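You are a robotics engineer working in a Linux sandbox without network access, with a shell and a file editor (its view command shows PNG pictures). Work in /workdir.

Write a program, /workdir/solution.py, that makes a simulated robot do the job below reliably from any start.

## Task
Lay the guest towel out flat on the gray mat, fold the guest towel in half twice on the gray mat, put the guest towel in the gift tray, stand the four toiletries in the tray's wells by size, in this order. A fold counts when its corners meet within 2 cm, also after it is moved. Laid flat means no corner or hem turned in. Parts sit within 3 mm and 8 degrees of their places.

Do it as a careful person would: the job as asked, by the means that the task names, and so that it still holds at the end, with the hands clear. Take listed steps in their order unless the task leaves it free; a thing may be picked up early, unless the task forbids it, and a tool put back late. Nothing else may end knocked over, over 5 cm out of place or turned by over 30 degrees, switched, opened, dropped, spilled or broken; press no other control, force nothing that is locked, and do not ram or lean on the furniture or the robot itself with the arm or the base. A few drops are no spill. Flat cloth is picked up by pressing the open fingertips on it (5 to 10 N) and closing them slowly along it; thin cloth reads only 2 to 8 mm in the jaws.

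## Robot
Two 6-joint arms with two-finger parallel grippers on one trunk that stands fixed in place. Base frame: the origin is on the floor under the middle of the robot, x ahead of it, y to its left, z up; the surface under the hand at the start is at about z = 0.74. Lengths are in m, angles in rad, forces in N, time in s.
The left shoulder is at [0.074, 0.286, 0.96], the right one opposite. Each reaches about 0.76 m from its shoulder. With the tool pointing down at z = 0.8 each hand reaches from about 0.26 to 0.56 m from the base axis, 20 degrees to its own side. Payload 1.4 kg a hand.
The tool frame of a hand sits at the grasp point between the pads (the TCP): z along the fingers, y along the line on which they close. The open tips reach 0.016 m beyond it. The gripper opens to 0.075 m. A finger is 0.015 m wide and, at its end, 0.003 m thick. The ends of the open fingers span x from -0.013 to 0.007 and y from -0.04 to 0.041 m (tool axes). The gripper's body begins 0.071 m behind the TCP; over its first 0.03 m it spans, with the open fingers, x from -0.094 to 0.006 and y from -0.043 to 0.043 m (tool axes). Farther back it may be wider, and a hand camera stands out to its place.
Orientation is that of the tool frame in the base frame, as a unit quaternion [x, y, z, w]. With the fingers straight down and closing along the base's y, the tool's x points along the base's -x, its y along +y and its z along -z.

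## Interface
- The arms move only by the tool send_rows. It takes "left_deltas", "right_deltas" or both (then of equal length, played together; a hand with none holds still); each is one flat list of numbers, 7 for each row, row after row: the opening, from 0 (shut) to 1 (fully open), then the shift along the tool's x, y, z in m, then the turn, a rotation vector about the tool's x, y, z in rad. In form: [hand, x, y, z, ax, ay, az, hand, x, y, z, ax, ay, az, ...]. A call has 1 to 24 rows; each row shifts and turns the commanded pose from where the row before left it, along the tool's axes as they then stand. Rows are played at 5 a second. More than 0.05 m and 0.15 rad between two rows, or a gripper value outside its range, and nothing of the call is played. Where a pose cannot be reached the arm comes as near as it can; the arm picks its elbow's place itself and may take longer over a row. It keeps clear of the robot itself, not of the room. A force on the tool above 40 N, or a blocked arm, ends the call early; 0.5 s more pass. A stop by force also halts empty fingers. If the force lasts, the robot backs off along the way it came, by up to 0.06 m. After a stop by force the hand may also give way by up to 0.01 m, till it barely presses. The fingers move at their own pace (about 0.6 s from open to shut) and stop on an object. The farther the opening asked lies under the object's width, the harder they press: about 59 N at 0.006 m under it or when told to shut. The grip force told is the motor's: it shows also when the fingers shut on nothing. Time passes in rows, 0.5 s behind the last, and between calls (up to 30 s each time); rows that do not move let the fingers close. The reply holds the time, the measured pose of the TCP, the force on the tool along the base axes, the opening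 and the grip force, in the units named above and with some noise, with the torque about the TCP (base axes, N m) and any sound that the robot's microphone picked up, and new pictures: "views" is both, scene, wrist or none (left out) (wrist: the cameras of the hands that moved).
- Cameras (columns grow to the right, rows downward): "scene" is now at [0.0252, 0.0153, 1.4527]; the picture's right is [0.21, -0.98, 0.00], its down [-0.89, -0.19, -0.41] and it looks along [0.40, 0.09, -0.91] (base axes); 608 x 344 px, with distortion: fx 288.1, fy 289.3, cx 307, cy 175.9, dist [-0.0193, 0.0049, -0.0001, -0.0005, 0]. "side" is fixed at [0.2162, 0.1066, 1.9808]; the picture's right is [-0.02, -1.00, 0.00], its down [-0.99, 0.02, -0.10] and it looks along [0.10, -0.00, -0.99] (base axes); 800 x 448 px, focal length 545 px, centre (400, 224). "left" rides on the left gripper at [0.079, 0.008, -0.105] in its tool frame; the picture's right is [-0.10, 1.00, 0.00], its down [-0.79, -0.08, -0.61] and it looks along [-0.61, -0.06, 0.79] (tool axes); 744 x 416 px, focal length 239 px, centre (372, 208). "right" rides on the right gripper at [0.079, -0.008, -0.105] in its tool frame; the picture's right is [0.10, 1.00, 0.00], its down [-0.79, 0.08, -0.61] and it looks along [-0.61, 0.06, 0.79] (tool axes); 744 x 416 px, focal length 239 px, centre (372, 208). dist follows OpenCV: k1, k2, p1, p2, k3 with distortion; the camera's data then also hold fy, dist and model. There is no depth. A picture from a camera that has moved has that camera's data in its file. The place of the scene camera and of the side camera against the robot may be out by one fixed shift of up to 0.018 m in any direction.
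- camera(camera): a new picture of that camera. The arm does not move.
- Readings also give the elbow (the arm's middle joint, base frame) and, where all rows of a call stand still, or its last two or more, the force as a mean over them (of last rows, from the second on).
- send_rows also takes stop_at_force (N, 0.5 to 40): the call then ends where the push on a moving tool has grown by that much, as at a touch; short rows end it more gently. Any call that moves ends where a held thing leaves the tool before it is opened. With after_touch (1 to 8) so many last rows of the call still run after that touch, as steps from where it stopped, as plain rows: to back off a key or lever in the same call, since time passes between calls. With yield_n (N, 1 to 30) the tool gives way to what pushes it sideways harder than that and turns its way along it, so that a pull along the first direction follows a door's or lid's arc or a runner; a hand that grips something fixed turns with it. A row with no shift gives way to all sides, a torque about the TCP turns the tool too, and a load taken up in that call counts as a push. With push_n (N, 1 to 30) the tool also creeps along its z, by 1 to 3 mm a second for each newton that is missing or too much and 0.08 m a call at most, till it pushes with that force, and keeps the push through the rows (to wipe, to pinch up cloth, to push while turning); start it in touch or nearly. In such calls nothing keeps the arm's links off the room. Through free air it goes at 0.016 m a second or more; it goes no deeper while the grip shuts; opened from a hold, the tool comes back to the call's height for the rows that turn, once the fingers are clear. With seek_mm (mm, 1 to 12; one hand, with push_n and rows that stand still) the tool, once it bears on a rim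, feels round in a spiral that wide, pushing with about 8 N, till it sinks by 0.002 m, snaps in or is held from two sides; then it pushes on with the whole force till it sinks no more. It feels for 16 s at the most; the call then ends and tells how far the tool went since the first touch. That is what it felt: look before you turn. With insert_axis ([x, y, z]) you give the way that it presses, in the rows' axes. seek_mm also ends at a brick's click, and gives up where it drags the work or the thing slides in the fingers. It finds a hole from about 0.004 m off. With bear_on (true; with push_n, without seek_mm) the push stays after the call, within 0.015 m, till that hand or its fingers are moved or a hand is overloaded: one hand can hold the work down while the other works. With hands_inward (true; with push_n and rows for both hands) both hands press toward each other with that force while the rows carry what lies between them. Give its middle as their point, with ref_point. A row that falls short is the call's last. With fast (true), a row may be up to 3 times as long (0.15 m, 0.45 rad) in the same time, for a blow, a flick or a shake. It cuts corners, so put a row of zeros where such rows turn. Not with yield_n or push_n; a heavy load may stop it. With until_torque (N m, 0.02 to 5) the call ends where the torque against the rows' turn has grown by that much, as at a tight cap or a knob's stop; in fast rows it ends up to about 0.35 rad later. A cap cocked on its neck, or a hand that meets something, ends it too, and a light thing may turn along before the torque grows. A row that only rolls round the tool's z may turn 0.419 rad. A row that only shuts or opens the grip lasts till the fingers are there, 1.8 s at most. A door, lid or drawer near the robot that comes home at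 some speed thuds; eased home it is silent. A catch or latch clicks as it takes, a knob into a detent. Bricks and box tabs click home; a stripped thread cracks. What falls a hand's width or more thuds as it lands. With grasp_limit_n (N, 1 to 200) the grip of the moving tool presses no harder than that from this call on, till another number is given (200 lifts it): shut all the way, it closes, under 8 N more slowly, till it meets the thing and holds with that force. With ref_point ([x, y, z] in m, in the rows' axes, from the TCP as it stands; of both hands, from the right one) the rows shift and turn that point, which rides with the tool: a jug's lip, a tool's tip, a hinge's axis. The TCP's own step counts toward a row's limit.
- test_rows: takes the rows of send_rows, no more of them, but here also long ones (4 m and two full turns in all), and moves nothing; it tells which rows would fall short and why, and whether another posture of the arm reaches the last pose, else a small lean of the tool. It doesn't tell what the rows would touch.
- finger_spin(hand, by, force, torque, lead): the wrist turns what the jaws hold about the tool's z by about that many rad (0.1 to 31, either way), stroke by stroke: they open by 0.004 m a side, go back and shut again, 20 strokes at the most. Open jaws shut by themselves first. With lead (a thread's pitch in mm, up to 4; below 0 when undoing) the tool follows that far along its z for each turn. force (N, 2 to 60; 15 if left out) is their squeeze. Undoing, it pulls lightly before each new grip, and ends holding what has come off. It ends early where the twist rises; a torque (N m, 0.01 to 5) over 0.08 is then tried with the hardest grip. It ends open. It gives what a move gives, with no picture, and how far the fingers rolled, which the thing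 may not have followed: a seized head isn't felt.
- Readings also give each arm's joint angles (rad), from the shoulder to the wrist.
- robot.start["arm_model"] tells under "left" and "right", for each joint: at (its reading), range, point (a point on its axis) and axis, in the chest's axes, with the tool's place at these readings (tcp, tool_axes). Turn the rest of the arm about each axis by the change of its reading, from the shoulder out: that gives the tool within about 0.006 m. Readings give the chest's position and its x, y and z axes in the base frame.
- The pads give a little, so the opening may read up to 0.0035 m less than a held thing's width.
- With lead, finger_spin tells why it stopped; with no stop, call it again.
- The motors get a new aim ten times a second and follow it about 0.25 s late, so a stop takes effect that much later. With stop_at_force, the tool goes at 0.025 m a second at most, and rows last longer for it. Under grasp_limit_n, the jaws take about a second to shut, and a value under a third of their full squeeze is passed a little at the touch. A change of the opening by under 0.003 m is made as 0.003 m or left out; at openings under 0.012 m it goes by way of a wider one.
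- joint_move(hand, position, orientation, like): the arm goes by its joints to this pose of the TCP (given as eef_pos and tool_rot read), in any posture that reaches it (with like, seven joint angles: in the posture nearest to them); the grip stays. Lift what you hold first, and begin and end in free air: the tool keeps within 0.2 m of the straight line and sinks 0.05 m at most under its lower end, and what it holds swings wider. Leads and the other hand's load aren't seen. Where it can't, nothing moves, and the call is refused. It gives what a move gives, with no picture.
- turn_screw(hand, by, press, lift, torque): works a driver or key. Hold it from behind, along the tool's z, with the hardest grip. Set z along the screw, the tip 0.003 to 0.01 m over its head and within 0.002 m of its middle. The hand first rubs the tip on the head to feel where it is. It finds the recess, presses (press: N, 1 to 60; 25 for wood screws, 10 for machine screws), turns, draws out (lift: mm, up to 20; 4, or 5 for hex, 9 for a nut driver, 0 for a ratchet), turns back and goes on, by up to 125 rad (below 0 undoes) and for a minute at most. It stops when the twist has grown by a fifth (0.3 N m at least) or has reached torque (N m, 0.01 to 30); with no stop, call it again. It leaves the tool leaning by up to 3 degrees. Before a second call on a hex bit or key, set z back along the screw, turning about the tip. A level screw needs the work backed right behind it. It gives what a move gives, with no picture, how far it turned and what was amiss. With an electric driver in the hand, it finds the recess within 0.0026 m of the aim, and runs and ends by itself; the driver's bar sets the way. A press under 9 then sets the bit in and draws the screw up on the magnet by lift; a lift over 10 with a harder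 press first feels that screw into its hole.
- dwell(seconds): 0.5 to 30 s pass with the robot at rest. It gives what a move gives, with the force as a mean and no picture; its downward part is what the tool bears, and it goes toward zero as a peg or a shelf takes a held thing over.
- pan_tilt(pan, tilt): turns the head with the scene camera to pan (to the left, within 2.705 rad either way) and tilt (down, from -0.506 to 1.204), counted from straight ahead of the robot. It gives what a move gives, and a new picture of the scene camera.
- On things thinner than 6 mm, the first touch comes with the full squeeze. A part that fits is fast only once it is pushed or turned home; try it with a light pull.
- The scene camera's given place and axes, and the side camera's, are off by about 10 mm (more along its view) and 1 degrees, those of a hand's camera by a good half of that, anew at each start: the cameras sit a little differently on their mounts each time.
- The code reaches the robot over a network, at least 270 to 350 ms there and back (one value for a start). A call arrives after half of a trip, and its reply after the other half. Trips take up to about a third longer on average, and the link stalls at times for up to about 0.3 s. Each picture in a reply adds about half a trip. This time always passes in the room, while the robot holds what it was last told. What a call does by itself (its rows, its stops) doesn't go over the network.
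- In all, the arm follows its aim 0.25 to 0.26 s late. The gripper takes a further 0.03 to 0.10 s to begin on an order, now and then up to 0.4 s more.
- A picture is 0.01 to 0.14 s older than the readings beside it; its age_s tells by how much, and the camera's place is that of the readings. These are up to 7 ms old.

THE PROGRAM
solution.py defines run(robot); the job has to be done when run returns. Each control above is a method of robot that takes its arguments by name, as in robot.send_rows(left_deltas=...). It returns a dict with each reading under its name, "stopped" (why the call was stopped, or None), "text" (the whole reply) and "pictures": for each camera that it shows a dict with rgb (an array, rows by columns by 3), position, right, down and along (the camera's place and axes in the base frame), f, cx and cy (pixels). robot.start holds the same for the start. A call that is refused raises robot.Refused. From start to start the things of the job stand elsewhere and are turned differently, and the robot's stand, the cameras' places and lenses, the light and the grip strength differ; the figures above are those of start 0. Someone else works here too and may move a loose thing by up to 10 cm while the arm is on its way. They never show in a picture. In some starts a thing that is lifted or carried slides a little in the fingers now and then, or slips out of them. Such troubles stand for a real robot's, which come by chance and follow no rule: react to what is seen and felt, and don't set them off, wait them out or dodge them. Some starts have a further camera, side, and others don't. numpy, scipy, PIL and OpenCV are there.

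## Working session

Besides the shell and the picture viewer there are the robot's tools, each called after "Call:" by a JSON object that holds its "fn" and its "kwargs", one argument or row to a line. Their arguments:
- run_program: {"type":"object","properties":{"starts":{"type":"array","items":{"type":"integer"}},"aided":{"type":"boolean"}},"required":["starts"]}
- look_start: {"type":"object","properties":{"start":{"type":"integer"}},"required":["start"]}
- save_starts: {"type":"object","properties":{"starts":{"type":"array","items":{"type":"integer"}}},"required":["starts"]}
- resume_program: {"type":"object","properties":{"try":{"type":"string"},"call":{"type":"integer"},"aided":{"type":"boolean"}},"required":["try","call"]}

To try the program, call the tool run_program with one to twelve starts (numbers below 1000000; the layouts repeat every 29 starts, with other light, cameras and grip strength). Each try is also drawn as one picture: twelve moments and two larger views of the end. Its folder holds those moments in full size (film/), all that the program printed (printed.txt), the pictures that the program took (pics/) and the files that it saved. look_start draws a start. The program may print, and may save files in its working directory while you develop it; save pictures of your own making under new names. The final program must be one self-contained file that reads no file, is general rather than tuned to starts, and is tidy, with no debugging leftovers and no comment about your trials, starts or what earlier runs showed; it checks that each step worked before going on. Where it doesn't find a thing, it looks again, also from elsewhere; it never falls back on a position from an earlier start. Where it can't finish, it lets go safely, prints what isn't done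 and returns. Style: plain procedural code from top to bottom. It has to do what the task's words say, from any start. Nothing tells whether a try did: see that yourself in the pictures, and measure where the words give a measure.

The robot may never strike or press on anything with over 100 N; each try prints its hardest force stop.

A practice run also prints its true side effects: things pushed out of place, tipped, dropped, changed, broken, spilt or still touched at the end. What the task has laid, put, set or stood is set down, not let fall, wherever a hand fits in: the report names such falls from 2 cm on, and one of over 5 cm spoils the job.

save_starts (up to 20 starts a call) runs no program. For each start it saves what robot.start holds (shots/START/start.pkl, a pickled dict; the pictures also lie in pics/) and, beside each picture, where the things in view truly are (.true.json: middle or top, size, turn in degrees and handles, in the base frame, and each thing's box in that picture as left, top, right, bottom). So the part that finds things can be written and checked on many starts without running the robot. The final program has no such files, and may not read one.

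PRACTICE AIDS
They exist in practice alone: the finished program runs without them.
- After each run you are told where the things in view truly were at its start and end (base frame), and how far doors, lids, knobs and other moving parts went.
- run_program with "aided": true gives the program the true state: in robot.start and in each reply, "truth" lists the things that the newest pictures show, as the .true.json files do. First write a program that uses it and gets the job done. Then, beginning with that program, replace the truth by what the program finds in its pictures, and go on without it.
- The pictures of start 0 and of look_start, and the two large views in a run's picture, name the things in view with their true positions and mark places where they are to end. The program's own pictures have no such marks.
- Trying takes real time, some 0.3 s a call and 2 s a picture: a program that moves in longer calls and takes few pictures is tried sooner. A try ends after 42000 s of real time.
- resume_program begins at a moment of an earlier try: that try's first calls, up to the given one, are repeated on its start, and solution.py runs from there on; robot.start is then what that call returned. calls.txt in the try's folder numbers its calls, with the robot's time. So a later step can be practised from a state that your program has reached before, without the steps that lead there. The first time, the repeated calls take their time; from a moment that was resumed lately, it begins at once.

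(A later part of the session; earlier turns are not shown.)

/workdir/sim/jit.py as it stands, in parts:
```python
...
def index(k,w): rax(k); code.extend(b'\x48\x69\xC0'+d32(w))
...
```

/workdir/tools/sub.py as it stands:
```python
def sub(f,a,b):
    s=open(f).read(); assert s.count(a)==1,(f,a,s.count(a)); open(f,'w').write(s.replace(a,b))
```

```bash
cd /workdir && python3 - <<'E'
import sys; sys.path.insert(0,'tools')
from sub import sub
sub('tools/ops.py','''        if re.match(r"\\[\\d+\\] \\{",l): out.append(l.strip()[4:])''','''        if re.match(r"\\[\\d+\\] \\{",l): V=eval(l[l.index('{'):]); out.append(l.split()[0]+str({k:V.get(k) for k in sys.argv[2:]}))
        m=re.match(r"\\[\\d+\\] how (.*)",l)
        if m: w+=' '+m[1].replace(' ','')''')
sub('tools/ops.py',"(fold1|fold2|held2|after \\w+)","(fold1|fold2|after (?!slide)\\w+)")
E
python3 tools/ops.py 029 depth2 high2 | sed 's/  */ /g'
```

```text
start2088 [15]{'depth2': 0.035, 'high2': -0.025}
 213 fold1 stays(+0.8 -0.4) moves(+0.5 +0.2) top 2.3 w4.2 w4.6
 253 fold2 al +0.4 +1.2 -1.9 ac -0.2 -0.8 -1.0 z [0. 0.5 1.1 1.9] gap 3.1 span 3.1 top 5.3 w8.0 cant0.40
 318 after mat al +1.1 +1.8 -0.4 ac -0.1 -1.3 -1.8 z [0. 0.2 1.2 2.5] gap 2.2 span 2.3 top 5.1 (0.0,0.027,0.05,'slip') w16.3 cant0.76
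 337 after pat al +1.0 +1.8 -0.2 ac -0.0 -1.2 -1.9 z [0. 0.2 1. 1.9] gap 2.0 span 2.2 top 4.8
 376 after mat al +15.1 +15.2 +13.1 ac -1.9 -2.7 -3.2 z [0.6 0. 1.1 1.4] gap 2.1 span 15.4 top 5.4 (0.6,0.005,0.062,'pin') w16.7
 [376]{'depth2': 0.05, 'high2': 0.005}
 MISS w6.5 w6.8
start2119 [14]{'depth2': 0.05, 'high2': -0.025}
 206 fold1 stays(-0.0 -0.1) moves(+0.5 -0.0) top 2.4 w3.6 w6.4
 242 fold2 al +0.1 +0.8 -0.4 ac -0.2 +0.1 +0.0 z [0. 1. 2. 2.1] gap 1.2 span 1.2 top 4.4 w14.4 cant0.65
 292 after mat al +0.6 +2.1 +0.6 ac +0.0 +0.8 +1.2 z [0. 0.6 1.3 1.9] gap 1.5 span 2.2 top 3.7 (0.6,0.005,0.062,'pin') w12.4
 310 after pat al +0.7 +2.1 +0.7 ac +0.2 +0.9 +1.3 z [0. 0.6 1.3 1.8] gap 1.5 span 2.3 top 3.7
 346 after mat al +9.6 +11.1 +9.6 ac -3.4 -1.7 -1.3 z [0. 0. 0.1 0.9] gap 1.5 span 11.2 top 4.3 (0.0,0.045,0.05,'slip') w12.0 cant0.75
 [346]{'depth2': 0.05, 'high2': 0.005}
 MISS w7.6 w8.0 w6.8 w7.2 w4.8
 MISS w6.0 w6.4 w5.6 w0.0 w0.0
start2149 [19]{'depth2': 0.05, 'high2': -0.025}
 210 fold1 stays(-0.4 +0.5) moves(+0.7 -0.1) top 2.4 w5.6 w3.6
 245 fold2 al -0.4 +0.7 -2.3 ac +0.4 +0.0 +0.1 z [0. 0.5 1.2 3.2] gap 3.0 span 3.0 top 4.7 w14.4 cant0.80
 288 after mat al +0.2 +1.6 -0.2 ac +0.7 +0.1 +0.8 z [0. 0.3 1.1 2.3] gap 1.8 span 1.9 top 4.7 (0.0,0.045,0.05,'slip') w15.2 cant0.76
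 306 after pat al +0.3 +1.5 -0.3 ac +0.8 +0.1 +0.8 z [0. 0.3 1. 2.1] gap 1.8 span 1.9 top 4.6
 344 after mat al -1.3 -0.1 -2.1 ac +1.4 +0.9 +1.2 z [0. 0.3 0.4 2.3] gap 2.1 span 2.5 top 5.0 (0.0,0.027,0.05,'pin') w17.6
 362 after pat al -1.3 +0.1 -1.9 ac +1.4 +0.8 +1.1 z [0. 0.2 0.4 2.1] gap 2.0 span 2.2 top 5.0
 399 after mat al -0.3 +1.0 -0.9 ac +1.7 +0.8 +1.8 z [0. 0.5 0.8 2.1] gap 1.9 span 2.1 top 4.5 (0.6,0.005,0.062,'slip') w16.8 cant0.75
 418 after pat al -0.5 +0.8 -1.0 ac +1.7 +0.8 +1.8 z [0. 0.3 0.7 2. ] gap 1.8 span 2.0 top 4.5
 460 after mat al +0.2 +1.2 -0.8 ac +1.6 +0.9 +2.1 z [0. 0.8 1.2 2.3] gap 2.0 span 2.4 top 5.0 (0.3,0.015,0.062,'slip') w15.2 cant0.76
 478 after pat al +0.2 +1.2 -0.8 ac +1.8 +1.1 +2.2 z [0. 0.6 0.9 2. ] gap 2.1 span 2.3 top 4.2
 519 after mat al +12.9 +14.1 +12.5 ac +1.1 +0.3 +0.7 z [0. 1.1 1.1 2.5] gap 1.6 span 14.1 top 4.4 (0.0,0.027,0.05,'slip') w16.8 cant0.76
 [519]{'depth2': 0.035, 'high2': 0.005}
 MISS w5.2 w2.4
start2180 [14]{'depth2': 0.035, 'high2': 0.005}
 752 fold1 stays(-0.3 +0.3) moves(+0.8 +0.5) top 2.3 w3.8 w3.2
 796 fold2 al -0.5 +1.2 -1.2 ac +0.5 +1.3 +1.2 z [0. 0.4 0.3 1.9] gap 2.4 span 2.4 top 4.9 w9.9 cant0.76
 [804]{'depth2': 0.05, 'high2': -0.025}
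start2211 [14]{'depth2': 0.05, 'high2': 0.005}
 176 fold1 stays(+0.4 -0.2) moves(+1.4 +1.3) top 2.3 w4.7 w3.5
 216 fold2 al +0.3 -37.0 -37.4 ac -0.1 -0.4 +0.6 z [0. 0.6 1.5 0. ] gap 0.3 span 37.7 top 2.2 w9.4 cant0.60
 [223]{'depth2': 0.05, 'high2': -0.025}
 MISS w4.3 w4.3
 MISS w0.0
 MISS w7.8 w8.6 w3.5
start2241 [14]{'depth2': 0.05, 'high2': 0.005}
 209 fold1 stays(+0.0 +0.2) moves(+0.3 -0.0) top 2.4 w4.8 w4.8
 252 fold2 al -0.1 +0.8 -0.8 ac +0.3 +1.2 +0.7 z [0. 0.5 1.4 2.4] gap 1.6 span 1.7 top 4.4 w13.6 cant0.75
 300 after mat al +1.2 +3.1 +1.9 ac +0.6 +1.7 +1.8 z [0. 0. 0.1 1.1] gap 1.2 span 3.5 top 3.5 (0.3,0.015,0.062,'slip') w13.6 cant0.76
 319 after pat al +1.2 +3.1 +1.7 ac +0.6 +1.7 +1.9 z [0. 0. 0.2 1. ] gap 1.3 span 3.5 top 3.4
 360 after mat al +2.4 +4.1 +3.0 ac -3.9 -2.8 -2.1 z [0. 0. 0.2 1. ] gap 1.1 span 5.0 top 3.0 (0.0,0.027,0.05,'slip') w12.8 cant0.76
 379 after pat al +2.5 +4.2 +3.0 ac -3.8 -2.7 -2.0 z [0. 0. 0.2 0.8] gap 1.2 span 5.0 top 3.1
 423 after mat al +4.9 +8.9 +7.5 ac -3.7 -8.6 -7.3 z [0. 0. 0.3 1.4] gap 1.4 span 12.4 top 3.1 (0.6,0.005,0.062,'pin') w14.6
 [423]{'depth2': 0.035, 'high2': -0.025}
 MISS w7.7 w4.6 w5.3 w6.2 w6.2
start2271 [15]{'depth2': 0.035, 'high2': -0.025}
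 448 fold1 stays(-0.4 -0.3) moves(+0.1 -1.5) top 2.3 w4.7 w4.7
 493 fold2 al -0.5 +0.2 -7.0 ac -0.2 -1.8 +1.8 z [0. 0.8 2.6 0.9] gap 7.2 span 8.0 top 4.8 w10.1 cant0.45
 [501]{'depth2': 0.05, 'high2': 0.005}
start2302 [14]{'depth2': 0.05, 'high2': -0.025}
 206 fold1 stays(+0.1 -0.3) moves(+0.2 +0.6) top 2.3 w3.4 w2.9
 244 fold2 al -0.0 +1.0 -2.6 ac -0.3 +0.2 +0.3 z [0. 0.6 1.8 1.9] gap 3.6 span 3.6 top 4.5 w13.1 cant0.60
 293 after mat al -0.0 +1.0 -2.5 ac +0.9 +1.0 +3.0 z [0. 0.7 1.1 2. ] gap 3.5 span 4.0 top 4.1 (0.6,0.005,0.062,'pin') w13.1
 311 after pat al -0.0 +0.9 -2.6 ac +0.8 +0.9 +2.8 z [0. 0.5 0.7 1.8] gap 3.5 span 4.0 top 4.0
 351 after mat al +0.0 +1.0 -2.3 ac -0.3 -0.6 +1.0 z [0. 0.6 1.1 2. ] gap 3.3 span 3.7 top 4.0 (0.0,0.045,0.05,'slip') w14.2 cant0.76
 370 after pat al +0.0 +1.0 -2.3 ac -0.3 -0.6 +1.1 z [0. 0.6 1.1 1.9] gap 3.3 span 3.7 top 4.0
 413 after mat al +0.3 +1.5 -1.3 ac -0.6 -1.7 +0.3 z [0. 0.6 1. 2.1] gap 2.8 span 3.4 top 4.2 (0.0,0.027,0.05,'pin') w16.0
 431 after pat al +0.3 +1.5 -1.2 ac -0.6 -1.7 +0.3 z [0. 0.5 1. 2. ] gap 2.6 span 3.3 top 4.1
 473 after mat al +1.0 +1.6 -1.2 ac -1.3 -2.6 +0.2 z [0. 0.2 0.5 1.9] gap 2.8 span 4.0 top 3.9 (0.6,0.005,0.062,'slip') w14.8 cant0.76
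 493 after pat al +1.0 +1.8 -1.1 ac -1.4 -2.7 +0.1 z [0. 0.2 0.6 1.7] gap 2.9 span 4.0 top 3.8
 534 after mat al +1.4 +2.2 -0.7 ac -2.4 -3.5 -0.8 z [0. 0. 0.6 1.9] gap 2.9 span 4.1 top 3.3 (0.3,0.015,0.062,'slip') w13.5 cant0.76
 554 after pat al +1.5 +2.3 -0.6 ac -2.3 -3.5 -1.0 z [0.1 0. 0.6 1.8] gap 2.8 span 4.2 top 3.3
 [554]{'depth2': 0.05, 'high2': 0.005}
start2334 [14]{'depth2': 0.05, 'high2': -0.025}
 676 fold1 stays(+0.5 -1.2) moves(+0.7 -0.3) top 2.3 w6.0 w4.8
 717 fold2 al +0.3 +2.7 +1.7 ac -1.1 +0.3 +0.9 z [0. 0.5 0. 2. ] gap 1.0 span 2.7 top 3.9 w14.9 cant0.75
 [724]{'depth2': 0.035, 'high2': 0.005}
start2365 [14]{'depth2': 0.035, 'high2': 0.005}
 206 fold1 stays(+0.2 +0.1) moves(+0.8 -0.4) top 2.2 w3.6 w3.3
 247 fold2 al -0.0 +1.1 -1.2 ac +0.2 -0.2 -0.3 z [0. 0.6 0.9 2.5] gap 2.3 span 2.3 top 5.7 w5.1 cant0.40
 310 after mat al +2.1 +3.2 +0.8 ac -1.5 -5.1 -4.6 z [0. 0.8 1.9 3.2] gap 2.4 span 6.0 top 3.4 (0.0,0.027,0.05,'pin') w18.6
 331 after pat al +1.7 +2.7 +0.5 ac -1.7 -5.4 -4.9 z [0. 0.8 1.2 2.3] gap 2.2 span 6.0 top 3.2
 [331]{'depth2': 0.05, 'high2': -0.025}
start2395 [14]{'depth2': 0.05, 'high2': 0.005}
start2426 [13]{'depth2': 0.05, 'high2': 0.005}
 204 fold1 stays(+0.1 -0.6) moves(+0.4 -0.2) top 2.3 w4.5 w4.6
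 243 fold2 al +0.6 +6.1 +2.1 ac -0.1 -25.1 -29.2 z [10.1 11. 0. 2.8] gap 4.0 span 29.2 top 3.3 w16.2 cant0.65
 [250]{'depth2': 0.035, 'high2': -0.025}
 MISS w4.2 w5.0 w7.2 w4.6 w7.2 w0.0 w0.0
 MISS w0.0 w3.7
```

```bash
cd /workdir; wc -l src/*.py; cat src/h_cloth.py
```

```text
   139 src/a_base.py
   116 src/b_move.py
   229 src/c_see.py
   147 src/d_survey.py
    76 src/dev.py
    86 src/e_tray.py
   155 src/f_hand.py
   126 src/g_towel.py
   445 src/h_cloth.py
   223 src/i_fold.py
   139 src/j_things.py
   340 src/k_wells.py
    16 src/l_main.py
    80 src/x10.py
    23 src/x11.py
    65 src/x12.py
    52 src/x13.py
    49 src/x14.py
    58 src/x15.py
   107 src/x2.py
    63 src/x3.py
    69 src/x4.py
    21 src/x5.py
    33 src/x6.py
    37 src/x7.py
    13 src/x8.py
    25 src/x9.py
    25 src/xp.py
  2957 total

# ---------------------------------------------------------------- gripping cloth

DEPTH, INSET, LAYER = 0.026, 0.02, 0.0036
TURNS = np.stack(np.meshgrid(np.linspace(-1, 1, 9), np.arange(-18, 19) * 0.05, [0, 0.2, 0.45]), -1).reshape(-1, 3)


def clamp(edge_at, inward, side, depth=DEPTH, layers=1, play=0.3, floor=MAT_TOP):
    """A grip on an edge: one fingertip pins the cloth, on this side of the yaw, and the other scoops the edge up."""
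    rise = LAYER * layers
    return dict(spot=edge_at + inward * depth, inward=inward, side=side, depth=depth, layers=layers, rise=rise, floor=floor,
                yaw=heading(inward) - side * np.pi / 2, tilt=0.0, play=play, kind="clamp", jaw=min(depth + 0.01 + 0.6 * rise, JAW))


def landing(edge_at, inward, side, depth=DEPTH, layers=1, floor=MAT_TOP, play=0.3):
    """A grip as it sets its edge down: only the pinning fingertip touches."""
    return {**clamp(edge_at, inward, side, depth, layers, play, floor), "kind": "landing"}


def clamp_pose(grip, jaw, yaw, tilt, lean):
    """The fingertips' middle and the hand's angles when a grip has closed to this opening."""
    cant = np.arcsin(grip["rise"] / max(jaw, 0.008 + 1.1 * grip["rise"]))
    cant = (-0.12 if grip["kind"] == "landing" else cant) - lean
    place = grip["spot"] - grip["side"] * left_of(ray(yaw)) * jaw * np.cos(cant)[..., None] / 2
    height = grip["floor"] + grip["rise"] - jaw * np.sin(cant) / 2 + 0.005 * np.abs(np.sin(tilt))
    return at(place, height), np.stack([yaw, grip["side"] * cant, tilt], -1)


def clamp_step(grip, jaw, shift, rows=1):
    tip, angles = clamp_pose(grip, max(jaw, 0.004 + grip["rise"]), *grip["turn"])
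    return tip_step(tip + shift, grip_axes(angles), jaw, rows)


def fit_turn(hand, grip):
    """Choose the yaw, tilt and lean that reach and room allow for a grip; returns their cost."""
    def lack_of(turns):
        lack = 0.0
        for jaw in (grip["jaw"], 0.004 + grip["rise"]):
            tip, angles = clamp_pose(grip, jaw, *turns.T)
            axes = grip_axes(angles)
            pressed = tip - axes[..., 2] * TIP - UP * 0.006
            lack = lack + shortfall(hand, tip, axes, jaw) + np.maximum(0.5 - reach_margin(hand, pressed, axes) / 0.09, 0)
        return lack
    allowed = ((TURNS[:, 2] == 0) | (grip["kind"] == "landing")) & (np.abs(TURNS[:, 1]) < (0.31 if grip["layers"] > 2 else 1))
    changes = TURNS[allowed] * [grip["play"], 1, 1] - [0, grip["tilt"], 0]
    options = changes + [grip["yaw"], grip["tilt"], 0]
    grip["turn"], cost = cheapest(options, length(changes * [2, 1, 0.8]), lack_of)
    return cost


def holding(hand, least=0.0008):
    return state["jaw"][hand] == 0 and grip_width(hand) > least


def press(hand, force, rows):
    """Let the fingertips sink till they bear on what is under them."""
    down = {"insert_axis": (-state["aim"][hand][1][2]).tolist()} if abs(aimed_angles(hand)[2]) > 0.15 else {}
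    move({hand: [step(rows=rows)]}, push_n=force, **down)


def slide(hand, spot, shift, spin=0.0):
    """Press on the cloth with the open fingertips and push it along the mat, turning it about them."""
    park([other for other in HANDS if other != hand])
    angles = np.array([(bearing(hand, spot) + bearing(hand, spot + shift) - spin) / 2, 0.0, 0.0])
    angles = eased(hand, at(spot, CLOTH_TOP), angles, JAW)[0]
    if travel({hand: (at(spot, 0.8), angles)}, JAW):
        press(hand, 6.5, 20)
        move({hand: [tip_step(aimed_tip(hand) + at(shift, 0.0), grip_axes(angles + [spin, 0, 0])), step(rows=2)]}, 0.012, push_n=6.5)
        move({hand: [step(state["aim"][hand][0] + UP * z, rows=2) for z in (0.02, 0.07)]})


def take(grips, rim, squeeze=200):
    """Grip the cloth where it lies as the rim tells, with a second try; returns whether the hands hold it."""
    park([h for h in HANDS if h not in grips and not holding(h)])
    for least in (0.0022, 0.0012):
        if max(fit_turn(h, grip) for h, grip in grips.items()) > 14:
            return False
        poses = {h: clamp_pose(grip, grip["jaw"], *grip["turn"]) for h, grip in grips.items()}
        if not travel({h: (tip + UP * 0.06, angles) for h, (tip, angles) in poses.items()}, JAW, "wrist"):
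            return False
        shifts, over, closing = {}, {}, {}
        for hand, grip in grips.items():
            stack = grip["floor"] + grip["rise"] - ground(grip["spot"])
            shifts[hand] = drift(seen(hand), rim, grip["spot"], 0.06 + 4 * stack, grip["floor"] + grip["rise"])
            log("drift", hand, shifts[hand], grip["turn"], grip["spot"])
            if shifts[hand] is None:
                return False
            over[hand] = clamp_step(grip, grip["jaw"], at(shifts[hand], 0.007 + 0.65 * stack), 3)
        if not move({h: [leg] for h, leg in over.items()}):
            return False
        settle({h: leg[:2] for h, leg in over.items()}, 0.002, 2)
        for hand, grip in grips.items():
            press(hand, 6.5, 8 + int((grip["floor"] + grip["rise"] - ground(grip["spot"])) / 0.004))
            tip, angles = poses[hand]
            log("down", hand, fingertip(hand) - tip - at(shifts[hand], 0.0), grip_angles(measured(hand)[1]), state["reply"][hand + "_ft_force"])
            sunk = aimed_tip(hand) - tip + at(-0.008 * ray(angles[0]) * np.sin(angles[2]), 0.001 - 0.002 * ramp(length(tip[:2] - arm_base(hand)), 0.22, 0.32))
            closing[hand] = [clamp_step(grip, jaw, sunk) for jaw in np.arange(grip["jaw"], 0.0085 + grip["rise"], -0.004)]
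            closing[hand] += [clamp_step(grip, 0.0, sunk + UP * 0.0003 * k) for k in range(4)]
        move({h: legs[:-4] for h, legs in closing.items()}, grasp_limit_n=200)
        move({h: legs[-4:] for h, legs in closing.items()}, views=DEV_VIEWS, grasp_limit_n=squeeze)
        for hand, grip in grips.items():
            if state["jaw"][hand] > 0 or state["reply"][hand + "_finger_force"] < min(25, 0.6 * squeeze):
                move({hand: [step(jaw=0.0), step(rows=2)]})
                log("squeeze", state["reply"][hand + "_finger_force"])
            log("closed", hand, fingertip(hand) - clamp_pose(grip, 0.004 + grip["rise"], *grip["turn"])[0] - at(shifts[hand], 0.0), grip_width(hand), state["reply"][hand + "_ft_force"])
            if holding(hand, least):
                grip["spot"] = grip["spot"] + shifts[hand]
            else:
                move({hand: [step(jaw=grip["jaw"], rows=4)]})
        grips = {h: grip for h, grip in grips.items() if not holding(h)}
        if not grips:
            return True
    return False


def carry(tracks, speed=0.035, views=None):
    """Lead gripping hands along their tracks (fingertip place and wished angles); returns whether they still hold."""
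    paths, before = {h: [] for h in tracks}, {h: (aimed_tip(h), aimed_angles(h)) for h in tracks}
    for stops in zip(*tracks.values()):
        after = {h: (tip, unwound(h, tip, wish)) for h, (tip, wish) in zip(tracks, stops)}
        count = 1 + int(max(length(after[h][0] - before[h][0]) for h in tracks) / (2.01 * speed + 0.02))
        for hand in tracks:
            paths[hand] += [air_step(hand, *(a + (b - a) * k / count for a, b in zip(before[hand], after[hand])))
                            for k in range(1, count + 1)]
        before = after
    return move(paths, speed, views) and all(holding(h) for h in tracks)


def hover(grip, back, height, cant):
    """A track's stop over a grip's place, so far toward the cloth's body, with the fingers leaning that way."""
    yaw, tilt, lean = grip["turn"]
    return at(grip["spot"] + grip["inward"] * back, grip["floor"] + height), (yaw, grip["side"] * (cant - 1.5 * lean), tilt)


def laying(grip, hang, drag):
    """The track that brushes hanging cloth down, so that it lies flat behind its edge when that has come to a grip's place."""
    stops = [(hang + drag + 0.01, hang + 0.04, 0.15), (hang + drag - 0.025, hang, 0.25),
             (hang + drag - 0.08, hang - 0.045, 0.3), (0.025, 0.028 + grip["rise"], 0.3)]
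    return [hover(grip, *stop) for stop in stops]


def steady_tilt(hand, grip, track_of):
    """Give a grip the tilt that also serves the track that goes with it; returns what the two cost."""
    fit_turn(hand, grip)
    grip["tilt"] = grip["turn"][1]
    for tip, (yaw, cant, _) in track_of(grip):
        grip["tilt"] = eased(hand, tip, (yaw, cant, grip["tilt"]), 0.008)[0][2]
    cost = fit_turn(hand, grip)
    return cost + 0.5 * abs(grip["turn"][1]) + max(eased(hand, tip, wish, 0.008)[1] for tip, wish in track_of(grip))


def poise(grips, height=0.012):
    """Bring the held edges to rest so high over their places, in the posture in which they are set down."""
    over = {h: clamp_step(grip, 0.0, UP * height, 2) for h, grip in grips.items()}
    move({h: [leg] for h, leg in over.items()})
    settle({h: leg[:2] for h, leg in over.items()})


def set_down(grips, height=0.012, brush=0.0):
    """From their poise: pin the held edges, let them unroll, brush over them so far, and lift the hands off."""
    paths = {}
    for hand, grip in grips.items():
        (aim_p, aim_R), (p, R, _, _) = state["aim"][hand], clamp_step(grip, 0.0, UP * height)
        log("set", hand, measured(hand)[0] - p, grip["spot"], grip["turn"])
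        off, twist = aim_p - p - UP * 0.002, aim_R @ R.T
        legs = [clamp_step(grip, 0.0, off, 4)]
        legs += [clamp_step(grip, jaw, off) for jaw in np.linspace(0.008 + grip["rise"], grip["jaw"], 8)]
        legs += [clamp_step(grip, grip["jaw"], off + UP * z, 2) for z in (0.0, 0.015)]
        tip, angles = clamp_pose(grip, grip["jaw"], *grip["turn"])
        tip = tip + off - at(grip["inward"] * brush, 0.0)
        paths[hand] = [step(p, twist @ R, jaw, rows) for p, R, jaw, rows in legs]
        paths[hand] += [air_step(hand, tip + UP * z, angles, grip["jaw"], rows) for z, rows in ((0.015, 1 + int(brush / 0.01)), (0.03, 2), (0.07, 2))]
    if state.get("fine"):
        move({h: path[:10] for h, path in paths.items()}, views=DEV_VIEWS); tw("opened")
        paths = {h: path[10:] for h, path in paths.items()}
    move(paths)


def slip_out(hand, end, drop, slope, jaw):
    """Lower the slanted fingers so far, raise the upper one, and draw them out from under the edge that they hold."""
    p, R = state["aim"][hand]
    log("slip", fingertip(hand) - at(end["spot"], end["floor"]), grip_angles(measured(hand)[1]), grip_width(hand))
    loose = p - UP * drop + R[:, 1] * np.sign(R[2, 1]) * (jaw - grip_width(hand)) / 2
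    move({hand: [step(p - UP * drop, rows=3), step(loose, jaw=jaw, rows=3), step(rows=2)]}, views=DEV_VIEWS)
    tw("opened")
    p = loose + at(-end["inward"], slope) * (end["depth"] + 0.015)
    move({hand: [step(p, rows=7), air_step(hand, p + R[:, 2] * TIP + UP * 0.05, aimed_angles(hand) * [1, 0.5, 1])]})


def pat(hand, spot, yaw, top):
    """Press the cloth down around a spot with the fingertips."""
    if travel({hand: (at(spot, top + 0.025), (bearing(hand, spot) + wrap(yaw - bearing(hand, spot), np.pi), 0, 0))}, 0.028):
        press(hand, 6.5, 16)
        move({hand: [step(state["aim"][hand][0] + UP * z, rows=2) for z in (0.02, 0.07)]})


def open_hands(hands):
    for hand in hands:
        if state["jaw"][hand] == 0:
            move({hand: [air_step(hand, aimed_tip(hand) + UP * z, aimed_angles(hand), 0.04, 3) for z in (0.0, 0.06)]})


def let_go():
    """Trail whatever cloth the hands hold down onto the mat, and open them."""
    held = [h for h in HANDS if holding(h) and aimed_tip(h)[2] > 0.82]
    open_hands([h for h in HANDS if h not in held])
    if held:
        park([h for h in HANDS if h not in held])
        first = {"left": 0.15 if len(held) > 1 else -0.03, "right": -0.15 if len(held) > 1 else -0.08}
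        carry({h: [(at(from_frame(stop, state["place"]), z), aimed_angles(h) * [1, 0, 0])
                   for stop, z in (([0.14, first[h]], 0.95), ([0.02, SIDE[h] * 0.15], 0.77))] for h in held})
        open_hands(held)


# ---------------------------------------------------------------- laying the towel flat

def room_around(points):
    """How far these places on the mat are from all that stands on it."""
    return np.min([box_distance(in_frame(points, pose), half) - rounding for pose, half, rounding, _ in state["solids"].values()], 0)


def hem_clamp(place, hand):
    return clamp(from_frame([0.0, SIDE[hand] * (LONG / 2 - INSET)], place), ray(place[2]), -1)


def work_place():
    """Where the flat towel lies best for both hands: the middle of its near hem, and the heading across it."""
    mat, options = state["mat"], []
    near = max(0.014 - MAT[0], 0.255 - mat[0])
    for v in np.arange(-0.15, MAT[1] - LONG / 2 - 0.02, 0.01):
        place = np.append(from_frame([near, v], mat), mat[2])
        room = room_around(from_frame(box_points([0, -LONG / 2, 0], [SHORT, LONG / 2, 0], (9, 9, 1))[:, :2], place)).min()
        if room > 0.025 and len(options) < 8:
            far = turned_over(hem_clamp(place, "right"), from_frame([SHORT / 2 + 0.022, -LONG / 2], place), -left_of(ray(mat[2])), INSET + 0.01, DEPTH)
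            cost = fit_turn("right", hem_clamp(place, "right")) + fit_turn("right", far)
            cost += fit_turn("left", clamp(from_frame([0.09, -LONG / 2], place), left_of(ray(mat[2])), 1, 0.035, 2, 0.15))
            options.append((cost - 8 * min(room, 0.045) + 2 * v, place))
    log("place", [(round(float(c), 2), round(float(p[1]), 3)) for c, p in options])
    return min(options, key=lambda option: option[0])[1] if options else None


def corner_clamp(tip, onward, side, inset=INSET):
    """A grip on the hem that runs on from a tip, or on the one that runs back from it."""
    along = tip["on"] if onward else tip["back"]
    grip = clamp(tip["at"] + along * inset, left_of(along) * (1 if onward else -1), side, play=0.45)
    return {**grip, "inset": inset, "corner": tip["at"], "onward": onward}


def free_corner(rim, shown):
    """A grip for the left hand on what looks most like a free corner."""
    options = []
    for tip in tips(rim, shown):
        for side in (1, -1):
            grip = corner_clamp(tip, False, side)
            looks = 0.8 * abs(tip["angle"] - 1.57) - 8 * length(tip["at"] - rim.mean(0)) + 3 * tip["at"][0]
            options.append((looks + 0.3 * fit_turn("left", grip) + 0.3 * (side > 0), grip))
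    cost, grip = min(options, key=lambda option: option[0], default=(np.inf, None))
    return grip if cost < 1.5 else None


def anchor_for(middle):
    """Where a swung corner is best put down: well away from the heap, on its near right, and handy for the right hand."""
    place = state["place"]
    spots = from_frame(plan_grid(0.015, (0.0, -LONG / 2 - 0.06), (0.11, 0.0)).reshape(-1, 2), place)
    far, room = length(spots - middle), room_around(spots)
    cost = 6 * np.abs(spots[:, 0] - middle[0] + 0.09) + 30 * np.maximum(0.295 - far, 0) + 1.5 * np.maximum(far - 0.32, 0)
    cost += 15 * np.maximum(0.045 - room, 0) + 10 * (room < 0.025) + 6 * np.maximum(length(spots - arm_base("right")) - 0.54, 0)
    best = np.argsort(cost)[:8]
    cost = cost[best] + [0.6 * fit_turn("right", clamp(spot + [0.0, INSET], ray(place[2]), -1)) for spot in spots[best]]
    return np.append(spots[best[cost.argmin()]], place[2] + 0.2)


def swing(grip, middle, low):
    """Open the heap by the held corner, which ends within the right hand's reach; returns where, or None.

    Low, the corner peels the heap open over its far side; otherwise the towel is hung up and trailed out."""
    top = from_frame([0.13, LONG / 2 + 0.05], state["place"])
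    anchor = anchor_for(middle if low else top)
    end = landing(from_frame([INSET, 0.0], anchor), left_of(ray(anchor[2])), -grip["side"], play=0.9)
    log("anchor", anchor, anchor[:2] - middle, fit_turn("left", end), end["turn"])
    start, first = aimed_tip("left")[:2], aimed_angles("left") * [1, 0, 0]
    last = unwound("left", end["spot"], [end["turn"][0], 0, 0])
    if low:
        out, over = middle[0] + 0.09, min(anchor[1], middle[1] - 0.28)
        stops = [((start + [out, start[1] - 0.03]) / 2, 0.075, 0.2), ([out, start[1] - 0.04], 0.1, 0.4),
                 ([out - 0.01, (start[1] + over) / 2 - 0.03], 0.1, 0.6), ([out - 0.04, over], 0.1, 0.8),
                 (from_frame([0.05, -0.005], anchor), 0.08, 1.0)]
    else:
        stops = [((start + top) / 2, 0.2, 0.3), (top, 0.32, 1.0)]
        stops += [(top + (end["spot"] - top) * run, z, 1.0) for run, z in ((0.05, 0.31), (0.2, 0.26), (0.5, 0.16), (0.8, 0.07))]
    track = [(at(xy, CLOTH_TOP + z), first + (last - first) * turned) for xy, z, turned in [(start, 0.035, 0.0)] + stops]
    if not carry({"left": track + [hover(end, 0.01, 0.025, 0.2)]}, 0.03):
        return None
    move({"left": [clamp_step(end, 0.0, UP * 0.012, 3)]})
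    set_down({"left": end})
    return anchor[:2]


def hem_pairs(rim, shown, corner):
    """Pairs of the rim's tips, in the rim's order, each with a doubt that they end a long hem.

    Where a corner is known to lie, its hems may still be gathered into pleats."""
    found, pairs = tips(rim, shown), []

    def run(a, b):
        return (b["index"] - a["index"]) % len(rim) * 0.002

    def short_hem(a, b):
        square = max(a["angle"], b["angle"]) < 1.95
        return square and 0.2 < length(b["at"] - a["at"]) < SHORT + 0.01 and 0.225 < run(a, b) < SHORT + 0.028 and bow(rim, a["at"], b["at"]) < 0.03
    for a in found:
        for b in found:
            chord = b["at"] - a["at"]
            known = corner is not None and min(length(tip["at"] - corner) for tip in (a, b)) < 0.07
            if 0.13 < length(chord) < LONG + 0.07 and run(a, b) < 0.5 and (known or not short_hem(a, b)):
                beside = any(short_hem(c, a) or short_hem(b, c) for c in found)
                doubt = 4 * sum(max(tip["angle"] - 1.85, 0) for tip in (a, b)) - 0.7 * beside + (-0.5 if known else 0.9 * (corner is not None))
                doubt += (3 if known else 6 if beside else 20) * max(0.3 - run(a, b), 0)
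                doubt += 12 * max(run(a, b) - 0.41, 0) + 15 * max(length(chord) - LONG, 0)
                doubt += 4 * (1 - max(a["on"] @ unit(chord), -b["back"] @ unit(chord)))
                doubt += sum(4 * max(2.1 - c["angle"], 0) for c in found if 0 < run(a, c) < run(a, b))
                bulge = ((a["at"] - np.roll(rim, -a["index"], 0)[:int(run(a, b) / 0.002)]) @ left_of(unit(chord))).max()
                pairs.append((doubt + 25 * max(bulge - 0.05, 0), a, b))
    return pairs


def long_hem(rim, shown, corner, far_doubt):
    """Grips for both hands on what looks like the corners of a long hem, or None."""
    pairs = [(doubt + far_doubt * (b["at"][1] > a["at"][1]), a, b) for doubt, a, b in hem_pairs(rim, shown, corner)]
    for doubt, a, b in sorted(pairs, key=lambda pair: pair[0])[:4]:
        near = b["at"][1] < a["at"][1]
        clean = bow(rim, a["at"], b["at"]) < 0.025 and length(a["at"] - b["at"]) > LONG - 0.04
        grips = {}
        for hand, tip in (("right", b if near else a), ("left", a if near else b)):
            inset = 0.045 if clean and (tip["angle"] < 1.62 or hand == "right") else INSET
            grips[hand] = corner_clamp(tip, tip is a, -1 if near else 1, inset)
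        cost = sum(fit_turn(h, grip) for h, grip in grips.items())
        log("pair", true_pair(a["at"], b["at"]), round(doubt, 2), round(cost, 2), length(a["at"] - b["at"]), [g["inset"] for g in grips.values()], a["angle"], b["angle"])
        if doubt < 1.5 and cost < 10:
            return grips
    return None


def take_anew(hand, grips):
    """Find a corner that has shifted in the hand's own picture, and grip it there."""
    grip = grips[hand]
    if not travel({hand: (at(grip["spot"], 0.82), grip["turn"] * [1, 0, 0] + [0, 0, grip["turn"][1]])}, JAW, "wrist"):
        return False
    rim, shown = outline(seen(hand), grip["corner"], 0.11, 0.002)
    near = [] if rim is None else [tip for tip in tips(rim, shown) if length(tip["at"] - grip["corner"]) < 0.06]
    log("anew", hand, len(near))
    if near:
        grips[hand] = corner_clamp(min(near, key=lambda tip: tip["angle"]), grip["onward"], grip["side"], grip["inset"])
    return bool(near) and take({hand: grips[hand]}, rim)


def take_both(grips, rim):
    """Grip a hem with both hands; where its ends lie close, the left one first draws its end out of the right one's way."""
    def taken(hands):
        return take({h: grips[h] for h in hands}, rim) or all(holding(h) or take_anew(h, grips) for h in hands)
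    apart = grips["left"]["spot"] - grips["right"]["spot"]
    if length(apart) > 0.25:
        return taken(HANDS)
    if not taken(["left"]):
        return False
    tip, angles = aimed_tip("left"), aimed_angles("left") * [1, 0, 1]
    aside = tip[:2] + unit(unit(apart) + [0, 1]) * (0.27 - length(apart))
    return carry({"left": [(tip + UP * 0.025, angles), (at(aside, 0.79), angles)]}, 0.03) and taken(["right"])


def spread(held):
    """With a long hem in both hands: hang the towel, draw the hem taut, and lay the towel down toward the robot."""
    place, hang, lifts = state["place"], SHORT - DEPTH, {}
    sideways = {h: SIDE[h] * (LONG / 2 - grip["inset"] - 0.001) for h, grip in held.items()}
    for hand, grip in held.items():
        start, first = aimed_tip(hand), aimed_angles(hand) * [1, 0, 1]
        top, wish = from_frame([0.1, sideways[hand] - SIDE[hand] * 0.018], place), np.array([place[2] + np.pi / 2, 0, first[2]])
        lifts[hand] = [(at(start[:2] + (top - start[:2]) * run - grip["inward"] * back, max(MAT_TOP + z, start[2])), first + (wish - first) * run)
                       for run, back, z in ((0.0, 0.01, 0.025), (0.4, 0.035, 0.07), (0.8, 0.02, 0.18), (1, 0.0, 0.29), (1, 0.0, 0.29))]
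    if not carry(lifts, 0.035, DEV_SCENE):
        return False
    for slack in (0.018, 0.009, 0.0):
        if slack < 0.018:
            move({h: [air_step(h, at(from_frame([0.1, sideways[h] - SIDE[h] * slack], place), lift[-1][0][2]), lift[-1][1], rows=2), step()]
                  for h, lift in lifts.items()})
        lacking = sideways["left"] - sideways["right"] - 2 * slack - length(fingertip("left") - fingertip("right"))
        log("stretch", slack, lacking)
        if lacking > 0.014:
            sideways = {h: sideways[h] - SIDE[h] * (slack + lacking / 2 - 0.003) for h in HANDS}
            break
    tw("hung1")
    grips = {h: landing(from_frame([0.0, sideways[h]], place), ray(place[2]), -1) for h in HANDS}
    for drag in (0.05, 0.035, 0.02, 0.005):
        costs = [steady_tilt(h, grip, lambda grip: laying(grip, hang, drag)) for h, grip in grips.items()]
        if max(costs) < 10:
            break
    log("spread", lacking, drag, costs, [g["turn"] for g in grips.values()])
    tracks = {h: laying(grip, hang, drag) for h, grip in grips.items()}
    if not carry({h: track[:1] * 4 + track[1:] for h, track in tracks.items()}, 0.028):
        return False
    poise(grips)
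    set_down(grips)
    return True


def lay_flat():
    """Open the towel out until it lies flat; returns its rim, or None."""
    spreads, swings, corner = 0, 0, None
    for attempt in range(20):
        park(HANDS)
        rim, shown = towel_outline()
        if rim is None:
            continue
        tw("look")
        uneven, opened = unevenness(rim, shown, np.array([SHORT, LONG])), area(rim) / (LONG * SHORT)
        log("uneven", uneven, opened)
        if uneven.max() < 1:
            return rim
        if dev_late(): return None
        middle = rim.mean(0)
        anchor = anchor_for(middle)[:2]
        crowded = max(0.3 - length(anchor - middle), 0) + max(0.055 - room_around(anchor), 0)
        log("crowded", crowded)
        if attempt == 0 and crowded > 0.02:
            slide("left", middle, ray(state["place"][2] + np.pi / 2) * min(crowded + 0.01, 0.09))
            continue
        promising = opened > 0.68 + 0.04 * spreads or corner is not None
        grips = long_hem(rim, shown, corner, 1.5 if swings == 1 and not spreads else 0.5) if promising and spreads < 4 else None
        if grips:
            done = take_both(grips, rim) and spread(grips)
            spreads, corner = spreads + 1, None if done or spreads else corner
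            if not done and holding("left") and not holding("right") and aimed_tip("left")[2] > 0.82:
                log("LOST")
                open_hands(["right"])
                park(["right"])
                corner, spreads = swing(grips["left"], middle, False), 0
        else:
            grip = free_corner(rim, shown)
            corner = swing(grip, middle, not swings) if grip and take({"left": grip}, rim) else None
            done = corner is not None
            spreads, swings = 0, swings + done
        if not done:
            log("MISS")
            let_go()
    return None
```

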